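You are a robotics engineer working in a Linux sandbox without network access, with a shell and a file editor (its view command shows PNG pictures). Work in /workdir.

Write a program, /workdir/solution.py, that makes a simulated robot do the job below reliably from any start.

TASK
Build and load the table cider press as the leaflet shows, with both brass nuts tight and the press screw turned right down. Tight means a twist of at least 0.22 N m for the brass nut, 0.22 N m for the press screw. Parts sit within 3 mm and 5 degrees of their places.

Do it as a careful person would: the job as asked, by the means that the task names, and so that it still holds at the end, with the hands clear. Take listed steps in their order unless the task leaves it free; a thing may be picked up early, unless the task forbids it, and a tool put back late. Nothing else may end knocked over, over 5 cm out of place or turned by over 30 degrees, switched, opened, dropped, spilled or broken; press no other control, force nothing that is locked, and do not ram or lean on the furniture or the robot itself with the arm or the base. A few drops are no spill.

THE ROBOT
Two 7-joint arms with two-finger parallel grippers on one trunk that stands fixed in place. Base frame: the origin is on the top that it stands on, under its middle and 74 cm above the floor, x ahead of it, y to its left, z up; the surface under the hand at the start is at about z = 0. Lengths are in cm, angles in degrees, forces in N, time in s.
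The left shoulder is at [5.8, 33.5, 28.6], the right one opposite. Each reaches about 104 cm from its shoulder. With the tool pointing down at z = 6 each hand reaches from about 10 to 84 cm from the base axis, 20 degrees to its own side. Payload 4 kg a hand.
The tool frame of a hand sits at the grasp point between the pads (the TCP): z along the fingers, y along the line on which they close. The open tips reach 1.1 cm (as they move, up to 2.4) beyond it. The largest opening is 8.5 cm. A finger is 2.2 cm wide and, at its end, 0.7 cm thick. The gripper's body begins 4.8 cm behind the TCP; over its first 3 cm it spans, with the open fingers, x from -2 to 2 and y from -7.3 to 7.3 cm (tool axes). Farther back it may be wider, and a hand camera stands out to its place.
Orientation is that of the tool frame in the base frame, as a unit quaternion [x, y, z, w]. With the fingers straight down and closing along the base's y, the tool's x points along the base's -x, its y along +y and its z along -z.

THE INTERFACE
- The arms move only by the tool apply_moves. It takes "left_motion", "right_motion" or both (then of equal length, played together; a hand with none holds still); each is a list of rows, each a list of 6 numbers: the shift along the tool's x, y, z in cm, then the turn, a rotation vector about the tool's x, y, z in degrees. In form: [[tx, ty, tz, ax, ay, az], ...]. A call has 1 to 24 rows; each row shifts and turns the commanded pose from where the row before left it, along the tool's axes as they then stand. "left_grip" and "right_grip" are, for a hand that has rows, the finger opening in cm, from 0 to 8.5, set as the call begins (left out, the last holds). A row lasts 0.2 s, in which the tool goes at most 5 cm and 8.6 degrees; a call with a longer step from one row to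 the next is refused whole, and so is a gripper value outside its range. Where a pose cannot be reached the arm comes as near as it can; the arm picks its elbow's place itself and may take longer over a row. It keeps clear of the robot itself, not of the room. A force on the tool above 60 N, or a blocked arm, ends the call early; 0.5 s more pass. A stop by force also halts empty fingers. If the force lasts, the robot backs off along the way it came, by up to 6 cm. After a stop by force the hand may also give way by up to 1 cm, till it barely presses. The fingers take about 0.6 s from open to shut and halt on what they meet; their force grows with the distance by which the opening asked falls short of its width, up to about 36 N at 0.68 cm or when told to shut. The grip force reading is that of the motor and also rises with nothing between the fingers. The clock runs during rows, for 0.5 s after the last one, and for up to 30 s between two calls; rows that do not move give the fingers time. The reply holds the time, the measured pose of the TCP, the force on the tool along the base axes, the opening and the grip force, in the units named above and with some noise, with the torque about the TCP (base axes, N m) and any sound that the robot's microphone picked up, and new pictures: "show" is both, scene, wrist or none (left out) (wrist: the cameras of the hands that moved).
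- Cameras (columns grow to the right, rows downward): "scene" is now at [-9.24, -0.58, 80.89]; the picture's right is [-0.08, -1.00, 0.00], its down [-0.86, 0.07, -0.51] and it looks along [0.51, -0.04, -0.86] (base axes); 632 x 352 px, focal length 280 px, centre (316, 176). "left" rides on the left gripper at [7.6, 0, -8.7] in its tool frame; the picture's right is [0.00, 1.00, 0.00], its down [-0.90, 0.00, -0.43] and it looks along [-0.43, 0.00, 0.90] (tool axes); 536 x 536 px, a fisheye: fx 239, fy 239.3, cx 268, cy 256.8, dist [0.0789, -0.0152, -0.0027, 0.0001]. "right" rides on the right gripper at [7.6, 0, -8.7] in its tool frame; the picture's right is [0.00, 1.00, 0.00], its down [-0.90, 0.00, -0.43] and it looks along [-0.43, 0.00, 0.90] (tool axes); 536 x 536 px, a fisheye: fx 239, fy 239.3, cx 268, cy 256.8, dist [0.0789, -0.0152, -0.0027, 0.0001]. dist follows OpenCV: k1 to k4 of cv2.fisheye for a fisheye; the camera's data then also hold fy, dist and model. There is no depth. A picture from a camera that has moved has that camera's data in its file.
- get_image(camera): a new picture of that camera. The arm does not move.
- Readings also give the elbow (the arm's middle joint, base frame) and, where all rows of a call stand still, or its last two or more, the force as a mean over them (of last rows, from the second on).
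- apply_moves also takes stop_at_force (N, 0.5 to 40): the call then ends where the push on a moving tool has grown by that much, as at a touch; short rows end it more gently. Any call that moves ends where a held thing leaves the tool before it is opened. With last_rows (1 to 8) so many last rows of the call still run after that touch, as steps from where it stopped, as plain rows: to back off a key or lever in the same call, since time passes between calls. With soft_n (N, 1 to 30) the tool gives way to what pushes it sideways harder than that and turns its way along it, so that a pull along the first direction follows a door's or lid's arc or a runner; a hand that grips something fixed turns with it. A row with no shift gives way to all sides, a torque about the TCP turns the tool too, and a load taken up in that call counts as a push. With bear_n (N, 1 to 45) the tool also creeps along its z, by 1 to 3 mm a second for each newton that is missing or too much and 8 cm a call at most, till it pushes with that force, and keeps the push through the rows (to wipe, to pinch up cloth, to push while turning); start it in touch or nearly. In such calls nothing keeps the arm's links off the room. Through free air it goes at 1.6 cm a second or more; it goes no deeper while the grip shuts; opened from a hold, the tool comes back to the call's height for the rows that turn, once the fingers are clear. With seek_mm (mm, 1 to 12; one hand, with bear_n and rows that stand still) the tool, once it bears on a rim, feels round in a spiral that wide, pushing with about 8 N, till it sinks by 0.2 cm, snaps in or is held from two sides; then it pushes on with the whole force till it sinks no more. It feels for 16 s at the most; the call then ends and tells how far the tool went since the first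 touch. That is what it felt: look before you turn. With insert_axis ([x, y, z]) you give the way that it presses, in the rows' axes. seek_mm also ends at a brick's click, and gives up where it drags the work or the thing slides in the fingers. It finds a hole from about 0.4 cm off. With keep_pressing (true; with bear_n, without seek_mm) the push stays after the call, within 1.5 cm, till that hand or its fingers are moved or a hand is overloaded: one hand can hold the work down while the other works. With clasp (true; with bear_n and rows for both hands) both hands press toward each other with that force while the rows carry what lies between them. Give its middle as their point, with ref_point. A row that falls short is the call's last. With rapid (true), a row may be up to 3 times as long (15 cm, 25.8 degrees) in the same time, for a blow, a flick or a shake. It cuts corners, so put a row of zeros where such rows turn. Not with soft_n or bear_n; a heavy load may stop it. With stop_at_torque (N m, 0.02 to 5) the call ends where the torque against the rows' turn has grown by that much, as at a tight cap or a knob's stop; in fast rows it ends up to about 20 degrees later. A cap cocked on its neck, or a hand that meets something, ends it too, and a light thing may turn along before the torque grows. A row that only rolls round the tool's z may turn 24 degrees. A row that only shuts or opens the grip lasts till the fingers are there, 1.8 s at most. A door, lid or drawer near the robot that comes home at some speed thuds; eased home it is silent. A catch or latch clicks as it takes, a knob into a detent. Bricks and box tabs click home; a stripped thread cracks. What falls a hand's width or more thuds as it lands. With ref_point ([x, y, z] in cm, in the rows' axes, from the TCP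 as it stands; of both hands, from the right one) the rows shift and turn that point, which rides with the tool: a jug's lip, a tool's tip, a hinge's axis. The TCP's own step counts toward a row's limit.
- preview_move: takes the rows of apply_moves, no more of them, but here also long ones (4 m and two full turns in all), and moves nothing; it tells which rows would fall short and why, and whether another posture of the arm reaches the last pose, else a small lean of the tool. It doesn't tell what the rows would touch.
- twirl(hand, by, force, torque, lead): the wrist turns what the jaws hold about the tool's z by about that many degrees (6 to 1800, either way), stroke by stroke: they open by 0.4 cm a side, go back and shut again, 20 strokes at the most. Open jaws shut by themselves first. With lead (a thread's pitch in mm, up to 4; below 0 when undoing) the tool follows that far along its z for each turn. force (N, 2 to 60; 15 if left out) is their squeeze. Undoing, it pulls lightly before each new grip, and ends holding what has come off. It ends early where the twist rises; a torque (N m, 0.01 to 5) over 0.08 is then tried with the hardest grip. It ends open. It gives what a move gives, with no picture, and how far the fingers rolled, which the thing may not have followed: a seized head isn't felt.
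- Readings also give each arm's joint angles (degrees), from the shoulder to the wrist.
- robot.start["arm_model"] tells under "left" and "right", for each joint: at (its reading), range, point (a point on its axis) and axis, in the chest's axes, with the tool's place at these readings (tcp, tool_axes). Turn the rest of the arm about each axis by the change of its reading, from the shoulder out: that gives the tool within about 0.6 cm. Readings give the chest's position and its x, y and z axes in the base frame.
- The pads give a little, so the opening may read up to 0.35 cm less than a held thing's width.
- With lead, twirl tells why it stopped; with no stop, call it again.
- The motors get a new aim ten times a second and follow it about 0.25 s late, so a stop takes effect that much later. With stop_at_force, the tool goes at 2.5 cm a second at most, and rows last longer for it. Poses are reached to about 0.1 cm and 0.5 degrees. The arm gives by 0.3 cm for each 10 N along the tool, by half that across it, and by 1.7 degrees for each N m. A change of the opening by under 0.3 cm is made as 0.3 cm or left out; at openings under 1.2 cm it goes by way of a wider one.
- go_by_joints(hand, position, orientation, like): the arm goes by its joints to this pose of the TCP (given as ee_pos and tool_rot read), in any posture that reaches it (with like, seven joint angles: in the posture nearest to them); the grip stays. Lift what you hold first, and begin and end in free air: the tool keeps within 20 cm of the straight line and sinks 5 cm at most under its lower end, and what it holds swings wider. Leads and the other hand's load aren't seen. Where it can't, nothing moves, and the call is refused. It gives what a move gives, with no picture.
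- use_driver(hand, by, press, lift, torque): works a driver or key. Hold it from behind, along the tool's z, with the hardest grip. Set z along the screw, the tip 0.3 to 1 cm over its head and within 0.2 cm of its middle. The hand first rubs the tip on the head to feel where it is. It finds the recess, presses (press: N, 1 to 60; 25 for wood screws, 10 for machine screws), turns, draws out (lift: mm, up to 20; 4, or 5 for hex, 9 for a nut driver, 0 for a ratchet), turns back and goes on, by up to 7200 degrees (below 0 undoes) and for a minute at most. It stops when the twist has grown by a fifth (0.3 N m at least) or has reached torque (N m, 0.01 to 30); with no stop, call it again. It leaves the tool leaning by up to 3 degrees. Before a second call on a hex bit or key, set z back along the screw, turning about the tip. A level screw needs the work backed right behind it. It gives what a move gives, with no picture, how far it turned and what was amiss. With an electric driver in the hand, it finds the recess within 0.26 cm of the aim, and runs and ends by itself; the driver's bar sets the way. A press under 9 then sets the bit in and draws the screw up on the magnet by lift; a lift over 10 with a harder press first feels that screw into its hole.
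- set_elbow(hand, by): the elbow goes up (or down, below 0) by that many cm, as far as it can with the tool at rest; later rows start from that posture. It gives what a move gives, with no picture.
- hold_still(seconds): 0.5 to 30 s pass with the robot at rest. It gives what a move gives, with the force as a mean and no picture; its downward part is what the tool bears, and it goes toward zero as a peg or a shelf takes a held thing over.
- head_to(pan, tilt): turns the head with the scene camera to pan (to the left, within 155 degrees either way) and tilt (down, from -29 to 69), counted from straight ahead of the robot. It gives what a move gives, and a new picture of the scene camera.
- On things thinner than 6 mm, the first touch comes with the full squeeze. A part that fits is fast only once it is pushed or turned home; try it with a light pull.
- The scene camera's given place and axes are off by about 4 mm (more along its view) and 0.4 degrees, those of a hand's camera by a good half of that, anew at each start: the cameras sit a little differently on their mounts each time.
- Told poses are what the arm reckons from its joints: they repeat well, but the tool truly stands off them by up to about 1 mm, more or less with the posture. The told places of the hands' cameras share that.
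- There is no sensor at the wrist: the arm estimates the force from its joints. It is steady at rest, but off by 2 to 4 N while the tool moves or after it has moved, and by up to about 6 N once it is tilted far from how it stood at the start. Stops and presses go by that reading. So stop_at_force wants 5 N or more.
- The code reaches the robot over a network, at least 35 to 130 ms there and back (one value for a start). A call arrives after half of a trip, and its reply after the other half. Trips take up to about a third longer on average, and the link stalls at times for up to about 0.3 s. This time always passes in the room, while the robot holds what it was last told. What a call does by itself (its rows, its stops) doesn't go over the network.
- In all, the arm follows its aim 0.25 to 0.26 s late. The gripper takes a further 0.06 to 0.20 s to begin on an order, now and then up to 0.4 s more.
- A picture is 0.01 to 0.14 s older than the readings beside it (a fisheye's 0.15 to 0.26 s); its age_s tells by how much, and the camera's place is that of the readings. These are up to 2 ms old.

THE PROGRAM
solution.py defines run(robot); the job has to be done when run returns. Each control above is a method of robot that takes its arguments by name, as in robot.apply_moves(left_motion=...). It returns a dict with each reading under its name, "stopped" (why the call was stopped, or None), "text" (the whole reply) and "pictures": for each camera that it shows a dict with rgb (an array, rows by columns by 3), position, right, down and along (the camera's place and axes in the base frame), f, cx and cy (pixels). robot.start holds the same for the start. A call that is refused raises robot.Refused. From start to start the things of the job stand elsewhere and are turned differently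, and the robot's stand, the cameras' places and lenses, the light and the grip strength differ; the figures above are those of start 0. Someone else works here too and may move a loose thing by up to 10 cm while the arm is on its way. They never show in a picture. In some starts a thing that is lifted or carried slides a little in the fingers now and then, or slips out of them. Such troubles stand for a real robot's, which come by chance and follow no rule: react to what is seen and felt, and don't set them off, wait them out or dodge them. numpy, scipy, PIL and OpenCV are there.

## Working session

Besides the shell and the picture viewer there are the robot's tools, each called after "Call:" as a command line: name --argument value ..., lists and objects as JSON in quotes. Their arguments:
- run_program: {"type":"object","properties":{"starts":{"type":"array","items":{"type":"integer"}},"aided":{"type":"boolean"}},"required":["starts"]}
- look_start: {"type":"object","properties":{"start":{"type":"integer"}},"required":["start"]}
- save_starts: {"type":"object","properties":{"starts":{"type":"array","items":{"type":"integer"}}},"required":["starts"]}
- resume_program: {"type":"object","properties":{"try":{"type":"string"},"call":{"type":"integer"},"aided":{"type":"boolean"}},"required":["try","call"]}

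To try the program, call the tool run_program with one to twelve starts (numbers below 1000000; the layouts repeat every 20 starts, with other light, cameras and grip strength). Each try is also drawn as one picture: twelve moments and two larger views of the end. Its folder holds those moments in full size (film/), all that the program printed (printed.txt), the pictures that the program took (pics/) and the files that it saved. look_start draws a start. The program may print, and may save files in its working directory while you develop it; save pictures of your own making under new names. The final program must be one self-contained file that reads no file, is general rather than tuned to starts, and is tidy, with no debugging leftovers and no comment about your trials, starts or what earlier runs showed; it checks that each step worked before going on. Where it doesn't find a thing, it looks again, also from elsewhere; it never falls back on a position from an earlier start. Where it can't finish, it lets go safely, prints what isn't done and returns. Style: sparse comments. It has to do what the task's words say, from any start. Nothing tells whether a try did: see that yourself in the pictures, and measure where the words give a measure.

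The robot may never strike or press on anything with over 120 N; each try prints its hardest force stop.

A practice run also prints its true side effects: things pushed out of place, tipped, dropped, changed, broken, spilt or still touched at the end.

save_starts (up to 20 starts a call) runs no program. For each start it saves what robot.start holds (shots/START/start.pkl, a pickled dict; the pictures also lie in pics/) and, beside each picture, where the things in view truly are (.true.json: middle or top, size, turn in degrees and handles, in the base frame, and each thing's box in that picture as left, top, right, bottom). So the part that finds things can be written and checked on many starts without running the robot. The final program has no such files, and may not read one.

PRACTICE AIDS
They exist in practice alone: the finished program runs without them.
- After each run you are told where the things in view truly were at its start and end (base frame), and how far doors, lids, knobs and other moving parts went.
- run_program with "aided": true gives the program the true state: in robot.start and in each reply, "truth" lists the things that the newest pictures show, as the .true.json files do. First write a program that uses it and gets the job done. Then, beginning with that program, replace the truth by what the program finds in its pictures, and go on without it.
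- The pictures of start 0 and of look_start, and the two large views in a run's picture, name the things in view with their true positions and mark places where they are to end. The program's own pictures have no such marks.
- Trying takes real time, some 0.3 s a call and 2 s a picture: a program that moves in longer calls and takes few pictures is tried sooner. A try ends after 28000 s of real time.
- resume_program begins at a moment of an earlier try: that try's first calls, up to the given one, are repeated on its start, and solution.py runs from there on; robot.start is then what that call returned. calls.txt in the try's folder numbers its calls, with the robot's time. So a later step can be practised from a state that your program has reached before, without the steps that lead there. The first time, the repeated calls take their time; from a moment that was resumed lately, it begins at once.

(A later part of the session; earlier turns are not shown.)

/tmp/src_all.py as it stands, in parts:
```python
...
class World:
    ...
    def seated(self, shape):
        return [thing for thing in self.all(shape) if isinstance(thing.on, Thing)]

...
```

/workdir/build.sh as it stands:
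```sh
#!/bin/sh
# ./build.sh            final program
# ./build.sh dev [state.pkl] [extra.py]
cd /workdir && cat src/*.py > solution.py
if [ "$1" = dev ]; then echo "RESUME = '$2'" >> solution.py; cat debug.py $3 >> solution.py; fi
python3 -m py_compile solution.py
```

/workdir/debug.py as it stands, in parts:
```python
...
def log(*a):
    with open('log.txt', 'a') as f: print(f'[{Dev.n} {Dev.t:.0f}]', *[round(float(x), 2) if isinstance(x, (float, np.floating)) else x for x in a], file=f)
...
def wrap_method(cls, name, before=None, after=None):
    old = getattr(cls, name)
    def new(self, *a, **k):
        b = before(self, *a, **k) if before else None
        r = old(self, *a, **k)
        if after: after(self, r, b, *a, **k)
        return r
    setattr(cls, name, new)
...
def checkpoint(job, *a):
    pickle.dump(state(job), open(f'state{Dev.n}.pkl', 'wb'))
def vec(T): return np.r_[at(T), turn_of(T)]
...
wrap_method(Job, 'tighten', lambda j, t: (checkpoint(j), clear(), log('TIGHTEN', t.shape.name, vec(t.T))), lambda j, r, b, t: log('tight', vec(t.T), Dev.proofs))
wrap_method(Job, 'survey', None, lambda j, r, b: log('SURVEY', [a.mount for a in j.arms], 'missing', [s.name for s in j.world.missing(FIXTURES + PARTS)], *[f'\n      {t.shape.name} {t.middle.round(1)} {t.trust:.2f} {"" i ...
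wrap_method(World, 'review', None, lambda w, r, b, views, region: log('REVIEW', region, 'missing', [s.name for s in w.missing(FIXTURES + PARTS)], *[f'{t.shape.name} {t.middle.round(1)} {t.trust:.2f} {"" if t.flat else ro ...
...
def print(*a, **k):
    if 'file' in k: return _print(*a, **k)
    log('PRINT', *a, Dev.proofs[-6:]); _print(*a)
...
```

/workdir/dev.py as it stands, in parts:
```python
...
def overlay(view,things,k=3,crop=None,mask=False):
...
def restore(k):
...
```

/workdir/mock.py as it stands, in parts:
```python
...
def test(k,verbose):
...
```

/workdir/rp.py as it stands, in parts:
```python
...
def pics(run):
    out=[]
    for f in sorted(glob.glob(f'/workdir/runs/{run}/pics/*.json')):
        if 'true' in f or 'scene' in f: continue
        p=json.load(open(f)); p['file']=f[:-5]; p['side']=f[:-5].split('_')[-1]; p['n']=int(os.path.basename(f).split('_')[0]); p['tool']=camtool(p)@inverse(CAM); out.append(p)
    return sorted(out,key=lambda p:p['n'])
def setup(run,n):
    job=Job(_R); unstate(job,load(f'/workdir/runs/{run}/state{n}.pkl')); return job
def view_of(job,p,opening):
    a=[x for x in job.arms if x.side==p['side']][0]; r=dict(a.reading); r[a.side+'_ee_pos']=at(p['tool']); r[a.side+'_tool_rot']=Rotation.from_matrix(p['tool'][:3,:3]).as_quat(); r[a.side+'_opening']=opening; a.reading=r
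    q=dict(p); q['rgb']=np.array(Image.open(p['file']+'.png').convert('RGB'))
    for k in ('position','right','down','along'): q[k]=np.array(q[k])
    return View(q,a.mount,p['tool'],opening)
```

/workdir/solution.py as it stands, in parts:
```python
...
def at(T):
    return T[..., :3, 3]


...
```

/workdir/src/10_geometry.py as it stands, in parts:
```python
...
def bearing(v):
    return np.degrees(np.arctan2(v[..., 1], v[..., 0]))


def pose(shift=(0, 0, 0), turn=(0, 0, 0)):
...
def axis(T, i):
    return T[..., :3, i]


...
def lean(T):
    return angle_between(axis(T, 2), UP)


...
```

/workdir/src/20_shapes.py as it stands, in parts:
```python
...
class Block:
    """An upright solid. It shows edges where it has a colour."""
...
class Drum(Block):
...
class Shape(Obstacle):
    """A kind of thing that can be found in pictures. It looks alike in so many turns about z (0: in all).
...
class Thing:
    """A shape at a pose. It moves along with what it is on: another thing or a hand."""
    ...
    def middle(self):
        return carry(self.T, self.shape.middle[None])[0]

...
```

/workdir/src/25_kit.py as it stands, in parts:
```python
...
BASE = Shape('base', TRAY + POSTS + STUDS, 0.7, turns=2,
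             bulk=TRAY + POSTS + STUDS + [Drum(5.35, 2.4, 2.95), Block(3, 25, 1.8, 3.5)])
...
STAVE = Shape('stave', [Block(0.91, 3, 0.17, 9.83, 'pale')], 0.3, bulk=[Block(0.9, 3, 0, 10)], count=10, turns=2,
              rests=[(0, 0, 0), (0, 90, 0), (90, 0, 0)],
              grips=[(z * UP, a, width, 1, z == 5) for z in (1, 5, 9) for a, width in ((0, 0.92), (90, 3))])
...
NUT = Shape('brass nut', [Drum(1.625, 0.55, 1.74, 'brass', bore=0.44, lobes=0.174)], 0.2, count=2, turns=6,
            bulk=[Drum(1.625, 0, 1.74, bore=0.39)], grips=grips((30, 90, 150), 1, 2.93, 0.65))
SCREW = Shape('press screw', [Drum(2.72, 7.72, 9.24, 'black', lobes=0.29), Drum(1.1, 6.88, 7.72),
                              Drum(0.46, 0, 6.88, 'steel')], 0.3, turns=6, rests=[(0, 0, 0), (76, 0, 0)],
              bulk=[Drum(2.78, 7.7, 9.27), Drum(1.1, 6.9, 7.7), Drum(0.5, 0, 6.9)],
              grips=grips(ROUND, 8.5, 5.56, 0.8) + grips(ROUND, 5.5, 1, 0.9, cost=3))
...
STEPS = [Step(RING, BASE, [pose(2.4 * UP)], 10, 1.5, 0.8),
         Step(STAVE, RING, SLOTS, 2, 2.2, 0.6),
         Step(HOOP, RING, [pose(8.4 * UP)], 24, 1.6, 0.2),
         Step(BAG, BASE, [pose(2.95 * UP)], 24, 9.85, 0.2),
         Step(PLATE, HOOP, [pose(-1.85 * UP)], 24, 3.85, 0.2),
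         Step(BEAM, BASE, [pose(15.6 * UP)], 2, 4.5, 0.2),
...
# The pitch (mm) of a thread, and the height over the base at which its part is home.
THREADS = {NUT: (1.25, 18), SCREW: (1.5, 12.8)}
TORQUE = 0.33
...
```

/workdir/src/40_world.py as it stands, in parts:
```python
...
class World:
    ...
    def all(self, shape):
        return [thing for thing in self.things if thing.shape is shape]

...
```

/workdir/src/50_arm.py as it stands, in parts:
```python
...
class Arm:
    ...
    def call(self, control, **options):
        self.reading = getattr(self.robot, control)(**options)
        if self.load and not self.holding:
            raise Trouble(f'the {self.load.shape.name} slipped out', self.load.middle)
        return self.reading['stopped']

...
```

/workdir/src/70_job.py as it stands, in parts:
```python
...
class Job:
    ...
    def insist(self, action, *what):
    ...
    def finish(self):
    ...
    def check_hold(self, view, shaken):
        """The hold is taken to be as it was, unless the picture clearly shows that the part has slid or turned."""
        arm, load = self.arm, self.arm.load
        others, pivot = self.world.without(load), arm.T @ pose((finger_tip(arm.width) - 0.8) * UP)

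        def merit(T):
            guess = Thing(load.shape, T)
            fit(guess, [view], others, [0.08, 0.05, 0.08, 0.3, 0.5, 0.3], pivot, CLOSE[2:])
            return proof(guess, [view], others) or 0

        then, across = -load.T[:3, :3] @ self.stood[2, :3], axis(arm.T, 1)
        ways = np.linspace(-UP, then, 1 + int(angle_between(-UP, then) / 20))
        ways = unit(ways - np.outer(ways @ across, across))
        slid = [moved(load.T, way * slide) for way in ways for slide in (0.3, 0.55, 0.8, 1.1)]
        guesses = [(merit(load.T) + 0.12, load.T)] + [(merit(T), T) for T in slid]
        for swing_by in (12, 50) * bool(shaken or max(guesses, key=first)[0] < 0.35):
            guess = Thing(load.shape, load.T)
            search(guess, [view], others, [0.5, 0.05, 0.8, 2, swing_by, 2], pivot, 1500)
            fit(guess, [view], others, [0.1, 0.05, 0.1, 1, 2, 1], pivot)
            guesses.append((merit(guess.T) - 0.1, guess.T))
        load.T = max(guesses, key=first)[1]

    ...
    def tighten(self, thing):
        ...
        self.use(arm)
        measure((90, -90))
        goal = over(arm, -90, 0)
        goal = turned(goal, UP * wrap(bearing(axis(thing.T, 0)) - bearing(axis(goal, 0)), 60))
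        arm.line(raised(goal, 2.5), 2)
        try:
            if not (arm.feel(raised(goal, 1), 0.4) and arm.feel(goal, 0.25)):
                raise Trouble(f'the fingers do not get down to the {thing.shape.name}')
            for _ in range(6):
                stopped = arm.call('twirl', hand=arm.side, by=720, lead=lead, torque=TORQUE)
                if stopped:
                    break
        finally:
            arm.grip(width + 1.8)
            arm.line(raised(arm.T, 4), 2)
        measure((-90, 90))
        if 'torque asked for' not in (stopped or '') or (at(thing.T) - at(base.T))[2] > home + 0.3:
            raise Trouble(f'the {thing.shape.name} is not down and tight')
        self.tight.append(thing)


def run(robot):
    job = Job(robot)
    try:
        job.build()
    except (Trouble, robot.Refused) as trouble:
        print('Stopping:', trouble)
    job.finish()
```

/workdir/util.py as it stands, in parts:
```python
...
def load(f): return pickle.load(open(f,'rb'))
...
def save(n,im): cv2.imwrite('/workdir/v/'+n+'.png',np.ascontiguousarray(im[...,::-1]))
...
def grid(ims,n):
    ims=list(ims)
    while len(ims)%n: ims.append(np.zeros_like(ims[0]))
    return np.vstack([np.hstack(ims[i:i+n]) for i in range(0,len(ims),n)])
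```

```bash
cd /workdir; python3 - <<'E'
def sub(f,a,b,n=1):
    s=open(f).read(); assert a in s,(f,a); open(f,'w').write(s.replace(a,b) if n==0 else s.replace(a,b,n))
f='src/70_job.py'
sub(f,"guesses = [(merit(load.T) + 0.12, load.T)]","guesses = [(max(merit(load.T), 0.25) + 0.2, load.T)]")
sub(f,"max(guesses, key=first)[0] < 0.35)","max(guesses, key=first)[0] < 0.5)")
sub('debug.py',"wrap_method(Job, 'survey'","wrap_method(World, 'track', lambda w, t, v, s: t.T, lambda w, r, b, t, v, s: log(' track', t.shape.name, vec(t.T), 'moved', at(t.T) - at(b), 'score', r, 'base', vec(w.all(BASE)[0].T)))\nwrap_method(Job, 'survey'")
E
cat > xt.py <<'E'
def experiment(job):
    global TORQUE
    a, b = job.world.seated(NUT)
    job.insist(job.tighten, a)
    for TORQUE in (0.1, 0.2, 0.3, 0.4):
        log('LADDER', TORQUE)
        try: job.tighten(b)
        except Trouble as e: log('trouble', e)
    TORQUE = 0.33
    try:
        job.insist(job.bring, STEPS[-1])
        s, = job.world.seated(SCREW)
        for k in range(2):
            try: job.tighten(s); break
            except Trouble as e: log('trouble', e)
    except Trouble as e: log('trouble', e)
    job.finish(); checkpoint(job)
E
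./build.sh dev /workdir/runs/013_start22/state461.pkl xt.py
(for k in 25 27 29 31 33 30 34; do OMP_NUM_THREADS=1 timeout 900 python3 mock.py $k 0x 2>&1 | grep -v Traceback | head -30; done > /tmp/mock.txt 2>&1 &)
```

```text
(no output)
```

Call:
resume_program --try "013_start22" --call 461

```text
start 22: the program ran to its end; ended at 1650 s after 117 calls; force stops 0; side effects: none; picture: runs/014_start22/film.png
truly, at the start (base frame, cm): slotted foot ring middle [57.3, -27.6, 2.3], turned 135.0 degrees; press stave middle [33.0, 31.9, 6.2], turned 139.0 degrees; press stave middle [38.3, 9.7, 6.2], turned 60.0 degrees; press stave middle [11.6, 21.2, 6.2], turned 25.0 degrees; press stave middle [14.5, 22.3, 6.2], turned -133.0 degrees; press stave middle [19.5, 12.0, 6.2], turned -130.0 degrees; press stave middle [23.1, 9.6, 6.2], turned -67.0 degrees; press stave middle [32.5, 18.2, 6.2], turned 45.0 degrees; press stave middle [16.7, 27.6, 6.2], turned -67.0 degrees; press stave middle [13.4, 13.5, 6.2], turned -135.0 degrees; press stave middle [23.8, 25.5, 6.2], turned -110.0 degrees; top hoop middle [85.2, -25.7, 2.1], turned -180.0 degrees; apple pulp bag middle [68.4, -13.3, 5.2], turned 135.0 degrees; pressing plate middle [71.2, -45.2, 3.2], turned 0.0 degrees; cross beam middle [54.8, 3.9, 2.2], turned 135.0 degrees; washer middle [25.1, 33.6, 2.2], turned 135.0 degrees
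truly, at the end (base frame, cm): slotted foot ring middle [42.7, -8.1, 4.7], turned 171.0 degrees; press stave middle [43.8, -14.6, 8.6], turned 99.0 degrees; press stave middle [36.8, -11.1, 8.6], turned 27.0 degrees; press stave middle [39.7, -14.0, 8.6], turned -117.0 degrees; press stave middle [36.2, -7.1, 8.6], turned 171.0 degrees; press stave middle [38.0, -3.4, 8.6], turned 135.0 degrees; press stave middle [47.4, -12.7, 8.6], turned -45.0 degrees; press stave middle [45.7, -2.2, 8.6], turned 63.0 degrees; press stave middle [41.7, -1.6, 8.6], turned -81.0 degrees; press stave middle [49.3, -9.1, 8.6], turned 171.0 degrees; press stave middle [48.6, -5.0, 8.6], turned -153.0 degrees; top hoop middle [42.7, -8.1, 13.0], turned -179.0 degrees; apple pulp bag middle [42.5, -8.2, 8.1], turned 134.0 degrees; pressing plate middle [42.8, -8.1, 12.1], turned 47.0 degrees; cross beam middle [42.7, -8.3, 17.8], turned 135.0 degrees; washer middle [50.5, -16.0, 19.0], turned 75.0 degrees
```

```bash
cd /workdir; cut -c1-330 runs/014_start22/log.txt; cat /tmp/mock.txt
```

```text
[461 0] TIGHTEN brass nut [34.84 -0.25 19.9   0.    0.   14.72]
[465 847]  track brass nut [34.92 -0.37 19.98  0.    0.   15.49] moved [ 0.08 -0.12  0.08] score 0.69 base [ 42.68  -8.04   1.2    0.    -0.   134.5 ]
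[469 904]    call twirl {'by': 720, 'lead': 1.25, 'torque': 0.33} [34.96 -0.34 22.54] F [0.1, 1.0, 0.6] T [-0.05, 0.0, -0.18] o 4.5 j7 -81.0  ['fingers rolled: 720.0', 'strokes: 5']
[470 967]    call twirl {'by': 720, 'lead': 1.25, 'torque': 0.33} [34.94 -0.32 22.24] F [0.2, 0.2, 1.4] T [0.02, 0.09, -0.11] o 4.5 j7 -81.8  ['fingers rolled: 720.0', 'strokes: 6']
[471 1031]    call twirl {'by': 720, 'lead': 1.25, 'torque': 0.33} [34.92 -0.34 21.88] F [-0.7, 1.0, 1.7] T [-0.12, -0.07, -0.19] o 4.5 j7 -80.5  ['fingers rolled: 720.0', 'strokes: 6']
[472 1043]    call twirl {'by': 720, 'lead': 1.25, 'torque': 0.33} [34.92 -0.33 21.85] F [-0.5, -0.6, 0.7] T [0.23, -0.03, -0.2] o 4.5 j7 -99.4 the twist at the wrist rose to the torque asked for ['fingers rolled: 11.0', 'strokes: 2']
[479 1060]  track brass nut [34.91 -0.39 19.12  0.    0.   -4.73] moved [-0.01 -0.02 -0.86] score 0.65 base [ 42.71  -8.19   1.2    0.    -0.   134.93]
[479 1060] tight [34.91 -0.39 19.12  0.    0.   -4.73] [('s nut', 0.69), ('base', 0.68), ('s nut', 0.65), ('base', 0.64)]
[479 1060] LADDER 0.1
[479 1060] TIGHTEN brass nut [ 50.43 -15.99  19.9    0.     0.   -30.37]
[481 1063]    call set_elbow {'by': 20} [ 50.48 -16.    26.58] F [-0.9, -0.9, 2.8] T [0.18, -0.08, -0.07] o 4.77 j7 -78.7  ['right hand out of reach, approached as far as the arm can: row 1']
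[484 1071]  track brass nut [ 50.47 -15.92  19.93   0.     0.   -29.47] moved [0.04 0.08 0.03] score 0.75 base [ 42.7   -8.22   1.2    0.    -0.   134.94]
[488 1127]    call twirl {'by': 720, 'lead': 1.25, 'torque': 0.1} [ 50.49 -15.97  22.44] F [1.2, -0.5, -0.1] T [0.19, 0.2, -0.14] o 4.5 j7 -94.3  ['fingers rolled: 720.0', 'strokes: 5']
[489 1188]    call twirl {'by': 720, 'lead': 1.25, 'torque': 0.1} [ 50.5  -15.88  22.22] F [-0.7, -0.4, 1.4] T [0.17, -0.16, -0.06] o 4.5 j7 -93.9  ['fingers rolled: 720.0', 'strokes: 6']
[490 1258]    call twirl {'by': 720, 'lead': 1.25, 'torque': 0.1} [ 50.48 -15.97  22.04] F [1.5, 0.5, 0.4] T [-0.06, 0.22, -0.1] o 4.5 j7 -40.1 the twist at the wrist rose to the torque asked for ['fingers rolled: 688.0', 'strokes: 7']
[496 1272]  track brass nut [ 50.47 -15.94  19.16   0.     0.   -30.75] moved [-0.   -0.02 -0.78] score 0.71 base [ 42.68  -8.08   1.2    0.    -0.   134.68]
[496 1272] tight [ 50.47 -15.94  19.16   0.     0.   -30.75] [('s nut', 0.75), ('base', 0.6), ('s nut', 0.71), ('base', 0.62)]
[496 1272] LADDER 0.2
[496 1272] TIGHTEN brass nut [ 50.47 -15.94  19.16   0.     0.   -30.75]
[500 1281]  track brass nut [ 50.49 -15.92  19.19   0.     0.   -31.16] moved [0.02 0.02 0.04] score 0.7 base [ 42.7   -8.07   1.2    0.    -0.   134.57]
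[504 1298]    call twirl {'by': 720, 'lead': 1.25, 'torque': 0.2} [ 50.49 -15.99  22.  ] F [-0.8, 1.4, 2.1] T [-0.07, -0.1, -0.15] o 4.5 j7 52.1 the twist at the wrist rose to the torque asked for ['fingers rolled: 10.0', 'strokes: 2']
[510 1310]  track brass nut [ 50.46 -15.92  19.17   0.     0.   -45.48] moved [-0.03  0.   -0.03] score 0.7 base [ 42.68  -8.16   1.2    0.    -0.   135.07]
[510 1310] tight [ 50.46 -15.92  19.17   0.     0.   -45.48] [('s nut', 0.7), ('base', None), ('s nut', 0.7), ('base', None)]
[510 1310] LADDER 0.3
[510 1310] TIGHTEN brass nut [ 50.46 -15.92  19.17   0.     0.   -45.48]
[514 1318]  track brass nut [ 50.47 -15.94  19.12   0.     0.   -44.39] moved [ 0.01 -0.02 -0.05] score 0.67 base [ 42.64  -8.18   1.2    0.    -0.   135.  ]
[518 1335]    call twirl {'by': 720, 'lead': 1.25, 'torque': 0.3} [ 50.46 -15.93  21.81] F [1.7, -0.2, 1.9] T [0.12, 0.34, -0.1] o 4.5 j7 103.5 the twist at the wrist rose to the torque asked for ['fingers rolled: 1.0', 'strokes: 2']
[524 1347]  track brass nut [ 50.5  -15.93  19.15   0.     0.   -46.97] moved [0.02 0.01 0.04] score 0.71 base [ 42.66  -8.14   1.2    0.    -0.   135.16]
[524 1347] tight [ 50.5  -15.93  19.15   0.     0.   -46.97] [('s nut', 0.67), ('base', None), ('s nut', 0.71), ('base', None)]
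[524 1347] LADDER 0.4
[524 1347] TIGHTEN brass nut [ 50.5  -15.93  19.15   0.     0.   -46.97]
[528 1356]  track brass nut [ 50.47 -15.94  19.16   0.     0.   -48.11] moved [-0.02 -0.01  0.  ] score 0.73 base [ 42.66  -8.18   1.2    0.    -0.   135.05]
[532 1372]    call twirl {'by': 720, 'lead': 1.25, 'torque': 0.4} [ 50.47 -15.93  21.82] F [0.4, -0.6, 2.6] T [0.07, 0.12, -0.11] o 4.5 j7 100.2 the twist at the wrist rose to the torque asked for ['fingers rolled: 1.0', 'strokes: 2']
[538 1384]  track brass nut [ 50.49 -15.93  19.18   0.     0.   -50.93] moved [0.02 0.02 0.02] score 0.71 base [ 42.65  -8.16   1.2    0.    -0.   135.02]
[538 1384] tight [ 50.49 -15.93  19.18   0.     0.   -50.93] [('s nut', 0.73), ('base', None), ('s nut', 0.71), ('base', None)]
[538 1384] BRING press screw
[538 1384]  plan right 3.62 [41.68 18.7   3.16] w 5.56 tilt 45.0 27.65 to [42.69 -8.24 19.63] 
[541 1393]    call set_elbow {'by': 20} [50.5  11.18 17.24] F [-0.6, 1.4, 0.5] T [-0.18, 0.11, 0.1] o 4.77 j7 113.7  ['right hand out of reach, approached as far as the arm can: row 1']
[542 1394]  confirm [ 0.03 -0.13 -0.23] [('screw', 0.38), ('screw', 0.8)] 
[542 1394]  plan right 3.48 [41.71 18.57  2.93] w 5.56 tilt 45.65 27.76 to [42.69 -8.24 19.63] 
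[544 1397]  confirm [ 0.08 -0.02  0.  ] [('screw', 0.78), ('screw', 0.77)] 
[548 1404]  picked 5.61
[550 1410]  sight hold [0. 0. 0.] [-0.  0. -0.] seat [-0.05  0.01  0.  ] [0.56, 0.22, 0.2, 0.14, 0.15, 0.5, 0.2, 0.18, 0.19, 0.46, 0.42, 0.38, 0.34, 0.46, 0.43, 0.49, 0.39, 0.81] 
[553 1413]  sight hold [ 0.  0. -0.] [-0.  0.  0.] seat [-0.02  0.02  0.  ] [0.53, 0.49, 0.15, 0.13, 0.16, 0.55, 0.22, 0.18, 0.2, 0.54, 0.46, 0.4, 0.32, 0.52, 0.52, 0.43, 0.37, 0.75] 
[556 1420]    call apply_moves {'stop_at_force': 6.5} [42.15 -8.28 24.65] F [1.7, -1.8, 0.2] T [0.36, 0.1, -0.21] o 5.61 j7 106.4 stopped in row 17 (right hand): the force on the tool changed by as mu []
[556 1420]  release at [ 0.08 -0.07  0.1 ] F [1.7, -1.8, 0.2]
[559 1424]  seated [0.04 0.01 0.  ] [('screw', 0.79)] 
[559 1424] TIGHTEN press screw [ 42.65  -8.21  15.     0.    -0.   119.86]
[564 1439]  track press screw [ 42.65  -8.24  15.08   0.    -0.   119.09] moved [-0.   -0.03  0.08] score 0.78 base [ 42.69  -8.2    1.2    0.    -0.   135.  ]
[568 1495]    call twirl {'by': 720, 'lead': 1.5, 'torque': 0.33} [42.72 -8.32 24.43] F [-0.3, -0.9, 2.4] T [0.23, 0.02, -0.07] o 7.04 j7 -79.3  ['fingers rolled: 720.0', 'strokes: 5']
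[569 1559]    call twirl {'by': 720, 'lead': 1.5, 'torque': 0.33} [42.68 -8.25 24.23] F [0.7, 0.3, 0.9] T [0.04, 0.09, -0.19] o 7.04 j7 -78.7  ['fingers rolled: 720.0', 'strokes: 6']
[570 1630]    call twirl {'by': 720, 'lead': 1.5, 'torque': 0.33} [42.7  -8.29 23.99] F [1.2, 0.3, -0.2] T [0.02, 0.21, -0.25] o 7.04 j7 -19.5 the twist at the wrist rose to the torque asked for ['fingers rolled: 688.0', 'strokes: 7']
[576 1645]    call set_elbow {'by': 20} [42.72 -8.26 28.82] F [0.4, 1.1, 2.8] T [-0.2, 0.07, -0.11] o 7.32 j7 -80.7  ['right hand out of reach, approached as far as the arm can: row 1']
[577 1646]  track press screw [ 42.67  -8.26  14.01   0.    -0.   122.96] moved [ 0.02 -0.02 -1.07] score 0.73 base [ 42.61  -8.13   1.2    0.    -0.   134.74]
[577 1646] tight [ 42.67  -8.26  14.01   0.    -0.   122.96] [('screw', 0.78), ('base', 0.68), ('screw', 0.73), ('base', 0.68)]
25
   REACH right [ 50.4  -33.1   27.31] 10.083995434530053 175.8435607295433
   stave l c8.7 w0.92 tilt 36>54 SPOT t0.1 [ 8. -1.  1.]
   route gap -0.75 1.06 2.97 [12.  2.  7.] [ 59. -29.  15.]
   sim 720 cpu 17 calls 410
  File "/workdir/mock.py", line 54, in <module>
    for k in sys.argv[1:]: test(int(k),len(sys.argv)==2)
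                                ~~~^^^
ValueError: invalid literal for int() with base 10: '0x'
27
   stave r c13.3 w3 tilt 24>24 SPOT t0.4 [ 18. -12.   0.]
   stave r c10.9 w3 tilt 12>12 SPOT t0.3 [ 63. -30.   2.]
   stave r c10.9 w3 tilt 12>12 SPOT t0.3 [ 63. -30.   2.]
Trying again: the stave cannot be held in a way that fits
   stave r c10.9 w3 tilt 12>12 SPOT t0.3 [ 63. -30.   2.]
   stave r c10.9 w3 tilt 12>12 SPOT t0.3 [ 63. -30.   2.]
   stave r c10.9 w3 tilt 12>12 SPOT t0.3 [ 63. -30.   2.]
Trying again: the stave cannot be held in a way that fits
   stave r c10.9 w3 tilt 12>12 SPOT t0.3 [ 63. -30.   2.]
   stave r c10.9 w3 tilt 12>12 SPOT t0.3 [ 63. -30.   2.]
   stave r c10.9 w3 tilt 12>12 SPOT t0.3 [ 63. -30.   2.]
Trying again: the stave cannot be held in a way that fits
   stave r c10.9 w3 tilt 12>12 SPOT t0.3 [ 63. -30.   2.]
   stave r c10.9 w3 tilt 12>12 SPOT t0.3 [ 63. -30.   2.]
   stave r c10.9 w3 tilt 12>12 SPOT t0.3 [ 63. -30.   2.]
Trying again: the stave cannot be held in a way that fits
   stave r c10.9 w3 tilt 12>12 SPOT t0.3 [ 63. -30.   2.]
   stave r c10.9 w3 tilt 12>12 SPOT t0.3 [ 63. -30.   2.]
   stave r c10.9 w3 tilt 12>12 SPOT t0.3 [ 63. -30.   2.]
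Trying again: the stave cannot be held in a way that fits
   stave r c10.9 w3 tilt 12>12 SPOT t0.3 [ 63. -30.   2.]
   stave r c10.9 w3 tilt 12>12 SPOT t0.3 [ 63. -30.   2.]
   stave r c10.9 w3 tilt 12>12 SPOT t0.3 [ 63. -30.   2.]
Trying again: the stave cannot be held in a way that fits
   stave r c10.9 w3 tilt 12>12 SPOT t0.3 [ 63. -30.   2.]
   stave r c10.9 w3 tilt 12>12 SPOT t0.3 [ 63. -30.   2.]
   stave r c10.9 w3 tilt 12>12 SPOT t0.3 [ 63. -30.   2.]
Trying again: the stave cannot be held in a way that fits
   stave r c10.9 w3 tilt 12>12 SPOT t0.3 [ 63. -30.   2.]
29
   stave r c12.6 w3 tilt 45>46  t0.1 [14. 38.  0.]
   route gap -0.54 0.86 1.87 [15. 37.  7.] [ 44. -17.  21.]
Trying again: seek stave
Trying again: seek stave
Trying again: seek stave
Trying again: seek stave
Trying again: seek stave
Trying again: seek stave
Trying again: seek stave
Trying again: seek stave
Trying again: seek stave
STOP seek stave
Not done: stave, 9 of 10 in place
Not done: top hoop, 0 of 1 in place
Not done: pulp bag, 0 of 1 in place
Not done: pressing plate, 0 of 1 in place
Not done: beam, 0 of 1 in place
Not done: washer, 0 of 2 in place
Not done: brass nut, 0 of 2 in place
Not done: press screw, 0 of 1 in place
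   sim 360 cpu 6 calls 198
  File "/workdir/mock.py", line 54, in <module>
    for k in sys.argv[1:]: test(int(k),len(sys.argv)==2)
                                ~~~^^^
ValueError: invalid literal for int() with base 10: '0x'
31
   screw r c12.2 w5.56 tilt 17>17 SPOT t0.4 [34. 16.  3.]
   sim 720 cpu 15 calls 410
  File "/workdir/mock.py", line 54, in <module>
    for k in sys.argv[1:]: test(int(k),len(sys.argv)==2)
                                ~~~^^^
ValueError: invalid literal for int() with base 10: '0x'
33
   screw r c12.4 w1 tilt 3>3 SPOT t0.1 [34. 12.  4.]
   screw r c9.9 w5.56 tilt 12>12 SPOT t0.0 [ 71. -14.   4.]
   sim 760 cpu 15 calls 432
  File "/workdir/mock.py", line 54, in <module>
    for k in sys.argv[1:]: test(int(k),len(sys.argv)==2)
                                ~~~^^^
ValueError: invalid literal for int() with base 10: '0x'
30
   stave r c4.6 w3 tilt 12>12 SPOT t0.4 [18. 33.  6.]
   sim 741 cpu 17 calls 414
  File "/workdir/mock.py", line 54, in <module>
    for k in sys.argv[1:]: test(int(k),len(sys.argv)==2)
                                ~~~^^^
ValueError: invalid literal for int() with base 10: '0x'
34
   stave r c4.7 w3 tilt 24>24 SPOT t0.2 [ 5. 15.  6.]
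   sim 711 cpu 17 calls 408
  File "/workdir/mock.py", line 54, in <module>
    for k in sys.argv[1:]: test(int(k),len(sys.argv)==2)
                                ~~~^^^
ValueError: invalid literal for int() with base 10: '0x'
```

View /workdir/runs/014_start22/film.png

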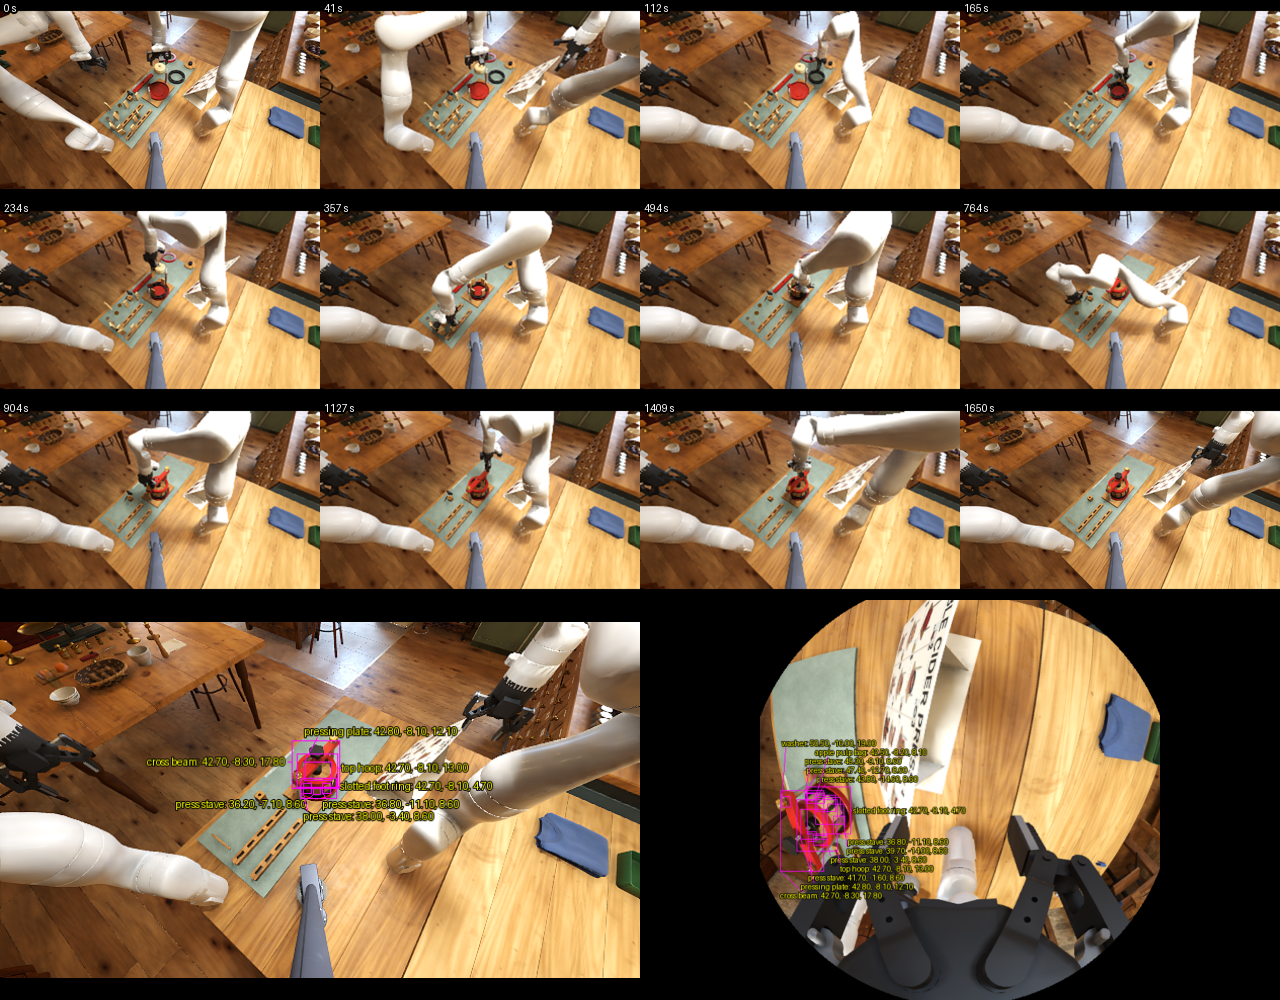

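```bash
cd /workdir
python3 - <<'E'
def sub(f,a,b,n=1):
    s=open(f).read(); assert a in s,(f,a); open(f,'w').write(s.replace(a,b) if n==0 else s.replace(a,b,n))
f='src/70_job.py'
sub(f,'''            for _ in range(6):
                stopped = arm.call('twirl', hand=arm.side, by=720, lead=lead, torque=TORQUE)
                if stopped:
                    break
''','''            stops = []
            while len(stops) < 7 and sum(map(bool, stops)) < 2:
                stops.append(arm.call('twirl', hand=arm.side, by=720, lead=lead, torque=TORQUE) or '')
''')
sub(f,"if 'torque asked for' not in (stopped or '') or","if 'torque asked for' not in stops[-1] or")
sub('src/25_kit.py',"TORQUE = 0.33","TORQUE = 0.4")
sub('src/25_kit.py',"SCREW: (1.5, 12.8)","SCREW: (1.7, 12.8)")
sub('mock.py',"for k in sys.argv[1:]: test(int(k),len(sys.argv)==2)","for k in sys.argv[1:]:\n        if k!='q': test(int(k),len(sys.argv)==2)")
E
OMP_NUM_THREADS=1 timeout 60 python3 mock.py 27 | head -16;  OMP_NUM_THREADS=1 timeout 60 python3 mock.py 29 | head -14; python3 - <<'E'
from dev import *
for k in (27,29,25):
    W,V,S,T,C=restore(k); print(k)
    for t in T:
        if 'stave' in t['name']: print('  true',np.round(t['centre'],1),t.get('tilt'),t.get('turn'))
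    for t in W.all(STAVE): print('  ',t.middle.round(1),round(t.trust,2),lean(t.T).round(),bearing(axis(t.T,2)).round())
E
```

```text
27
    ring r c2.7 w2.39 tilt 0>0  t0.5 [ 57. -28.   2.]
   stave r c0.3 w3 tilt 0>0  t0.1 [22. 23.  6.]
   stave r c0.8 w3 tilt 0>0  t0.1 [21. 13.  6.]
   stave r c4.2 w0.92 tilt 0>0  t0.1 [28. 27.  6.]
   stave r c4.2 w3 tilt 0>0  t0.1 [31. 19.  6.]
   stave r c4.3 w0.92 tilt 0>0  t0.1 [28.  3.  6.]
   stave r c5.1 w0.92 tilt 12>12  t0.1 [15. 18.  6.]
   stave r c5.3 w0.92 tilt 12>12  t0.0 [18. 25.  6.]
   stave r c6.0 w0.92 tilt 12>12  t0.1 [ 9. 14.  6.]
   stave l c9.9 w0.92 tilt 36>36  t0.5 [18. 32.  6.]
   stave r c13.3 w3 tilt 24>24 SPOT t0.5 [ 18. -12.   0.]
   stave r c10.9 w3 tilt 12>12 SPOT t0.3 [ 63. -30.   2.]
   stave r c10.9 w3 tilt 12>12 SPOT t0.3 [ 63. -30.   2.]
Trying again: the stave cannot be held in a way that fits
   stave r c10.9 w3 tilt 12>12 SPOT t0.3 [ 63. -30.   2.]
29
    ring r c2.7 w2.39 tilt 0>0  t0.7 [ 54. -34.   2.]
   stave r c0.2 w3 tilt 0>0  t0.1 [26. -4.  6.]
   stave r c0.8 w3 tilt 0>0  t0.1 [21. 12.  6.]
   stave r c4.1 w0.92 tilt 0>0  t0.1 [ 36. -18.   6.]
   stave r c4.1 w0.92 tilt 0>0  t0.1 [25. 23.  6.]
   stave r c5.0 w0.92 tilt 0>0  t0.1 [18. 27.  6.]
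   stave r c5.0 w0.92 tilt 0>0  t0.1 [35. 29.  6.]
   stave r c5.4 w0.92 tilt 12>12  t0.0 [13. 19.  6.]
   stave l c7.2 w0.92 tilt 24>24  t0.0 [ 5. 16.  6.]
   stave r c12.6 w3 tilt 45>46  t0.1 [14. 38.  0.]
   route gap -0.54 0.86 1.87 [15. 37.  7.] [ 44. -17.  21.]
Trying again: seek stave
Trying again: seek stave
27
  true [18.2 32.   6.2] 0 None
  true [28.1  2.6  6.2] 0 None
  true [ 9.1 14.1  6.2] 0 None
  true [15.5 17.6  6.2] 0 None
  true [22.3 23.3  6.2] 0 None
  true [ 18.2 -11.6   0.5] 90 None
  true [31.2 19.3  6.2] 0 None
  true [20.6 12.9  6.2] 0 None
  true [18.3 25.3  6.2] 0 None
  true [27.7 26.7  6.2] 0 None
   [31.2 19.4  6.2] 0.67 0.0 -81.0
   [18.3 32.   6.2] 0.65 0.0 91.0
   [27.7 26.8  6.2] 0.73 0.0 -98.0
   [ 9.1 14.1  6.2] 0.65 0.0 136.0
   [22.3 23.4  6.2] 0.73 0.0 6.0
   [18.3 25.3  6.2] 0.56 0.0 -177.0
   [15.5 17.6  6.2] 0.61 0.0 -40.0
   [28.1  2.7  6.2] 0.7 0.0 -172.0
   [20.7 12.9  6.2] 0.64 0.0 45.0
   [ 18.2 -11.6   0.5] 0.78 90.0 61.0
29
  true [ 35.9 -17.8   6.2] 0 None
  true [25.7 -3.5  6.2] 0 None
  true [18.1 27.3  6.2] 0 None
  true [12.9 18.7  6.2] 0 None
  true [34.6 28.7  6.2] 0 None
  true [10.3  2.   1.1] 95 None
  true [13.9 37.8  0.5] 90 None
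  true [25.2 22.9  6.2] 0 None
  true [20.7 12.4  6.2] 0 None
  true [ 5.2 16.4  6.2] 0 None
   [ 36.  -17.9   6.2] 0.66 0.0 8.0
   [25.2 22.8  6.2] 0.8 0.0 -23.0
   [ 5.3 16.3  6.2] 0.73 0.0 -161.0
   [12.9 18.5  6.2] 0.61 0.0 -72.0
   [25.8 -3.6  6.2] 0.73 0.0 33.0
   [18.1 27.2  6.2] 0.71 0.0 -121.0
   [34.7 28.6  6.2] 0.71 0.0 -165.0
   [20.7 12.3  6.2] 0.67 0.0 -24.0
   [10.4  1.9  1.3] 0.7 87.0 101.0
   [14.  37.6  0.3] 0.78 89.0 130.0
25
  true [25.5 -2.5  6.2] 0 None
  true [33.7  5.9  6.2] 0 None
  true [11.9 10.6  6.2] 0 None
  true [13.5 18.6  6.2] 0 None
  true [27.3 26.3  6.2] 0 None
  true [21.7 -0.8  6.2] 0 None
  true [ 8.1 -0.8  1.5] 90 None
  true [ 4.7 17.   6.2] 0 None
  true [17.3 15.8  6.2] 0 None
  true [34.1 26.9  6.2] 0 None
   [27.4 26.2  6.2] 0.67 0.0 31.0
   [13.5 18.6  6.2] 0.62 0.0 -37.0
   [11.9 10.6  6.2] 0.74 0.0 57.0
   [ 4.8 17.   6.2] 0.71 0.0 40.0
   [21.8 -0.8  6.2] 0.59 0.0 30.0
   [25.5 -2.6  6.2] 0.68 0.0 -6.0
   [33.7  5.9  6.2] 0.64 0.0 -48.0
   [17.4 15.7  6.2] 0.68 0.0 -79.0
   [34.2 26.8  6.2] 0.74 0.0 -110.0
   [ 8.1 -0.8  1.4] 0.7 90.0 39.0
```

```bash
cd /workdir; cat > c15.py <<'E'
from rp import *
run='013_start23'; job=setup(run,310); P=[p for p in pics(run) if p['n']>=350]
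M=Shape('m',[Drum(4.3,0,5,'black'),Drum(3,5,60,'black'),Block(10,5,10,16,'black',x=2.5)],.7)
ims=[overlay(view_of(job,p,2.75),[Thing(M,pose())],k=2,crop=((2,0,12),700)) for p in [P[1],P[2],P[3],P[4],P[5],P[6]]]
for p in P[1:7]: print(p['n'],p['position'])
save('a',grid(ims,3))
E
OMP_NUM_THREADS=1 python3 c15.py
```

```text
Traceback (most recent call last):
  File "/workdir/c15.py", line 4, in <module>
    ims=[overlay(view_of(job,p,2.75),[Thing(M,pose())],k=2,crop=((2,0,12),700)) for p in [P[1],P[2],P[3],P[4],P[5],P[6]]]
                                                                                                                   ~^^^
IndexError: list index out of range
```

View /workdir/v/a.png

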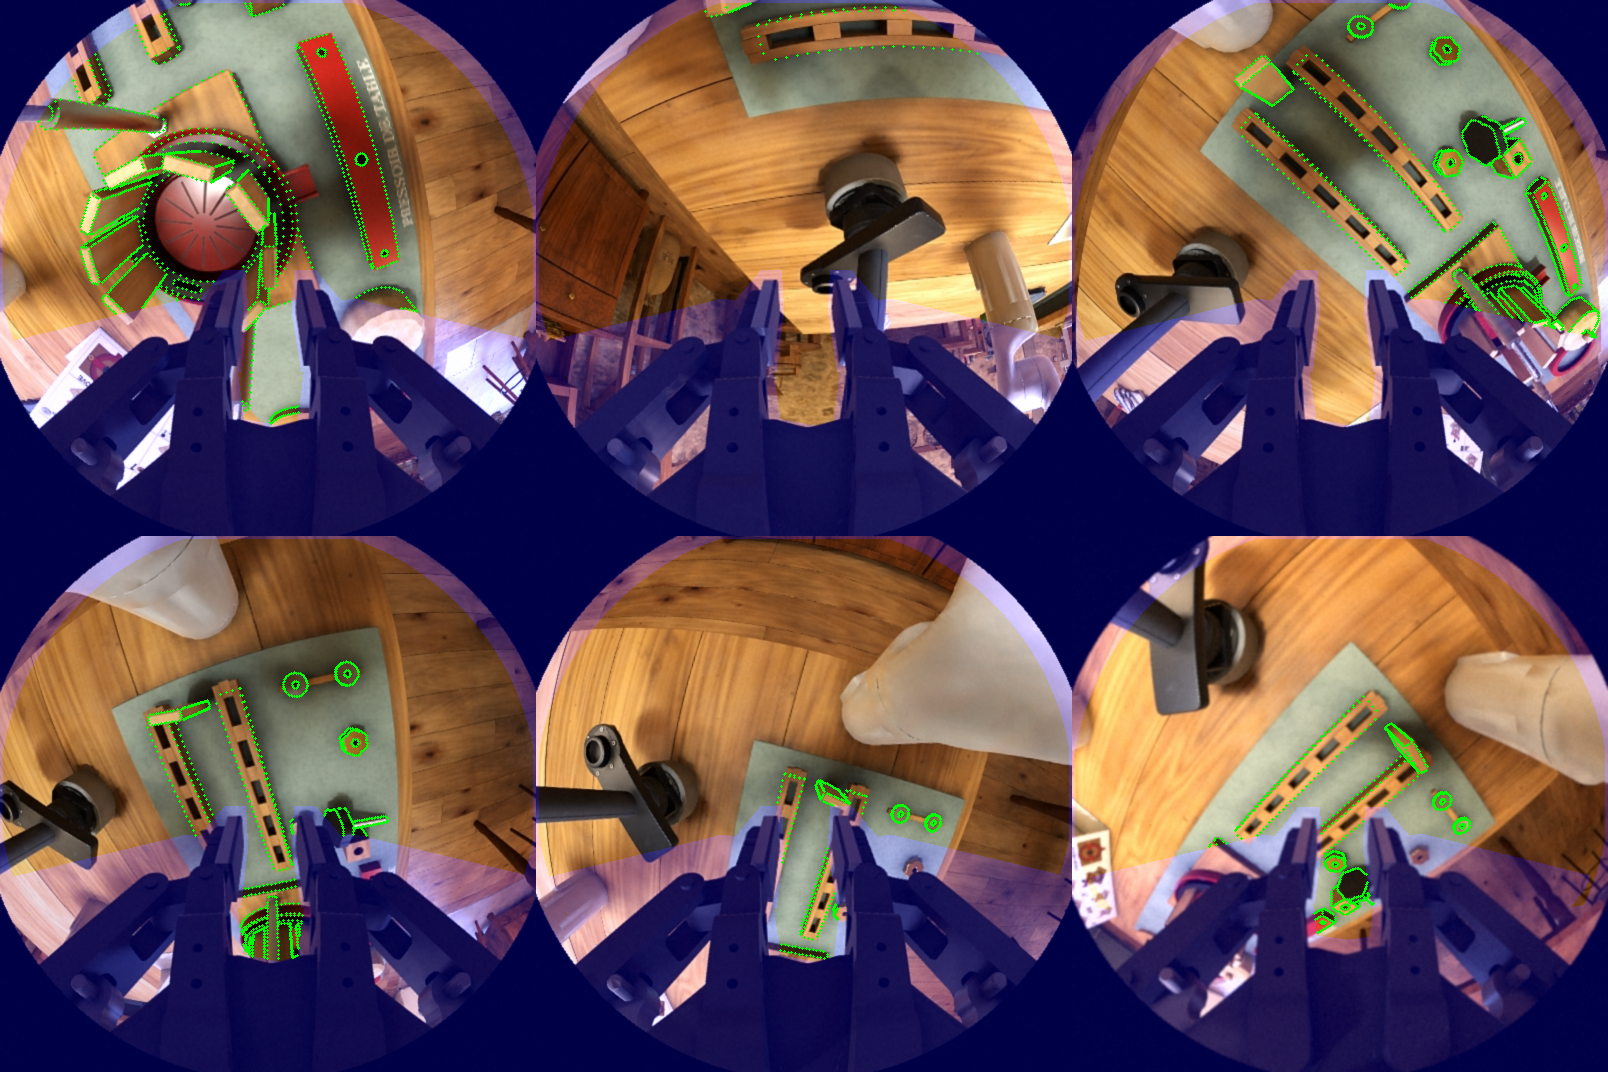

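```bash
cd /workdir; sed -i 's/,P\[6\]\]\]/]]/' c15.py; OMP_NUM_THREADS=1 python3 c15.py
```

```text
355 [14.2, 18.95, 23.06]
357 [18.54, 15.71, 30.89]
359 [18.0, 28.48, 30.81]
362 [5.25, 21.71, 35.84]
367 [5.66, 15.1, 30.93]
```

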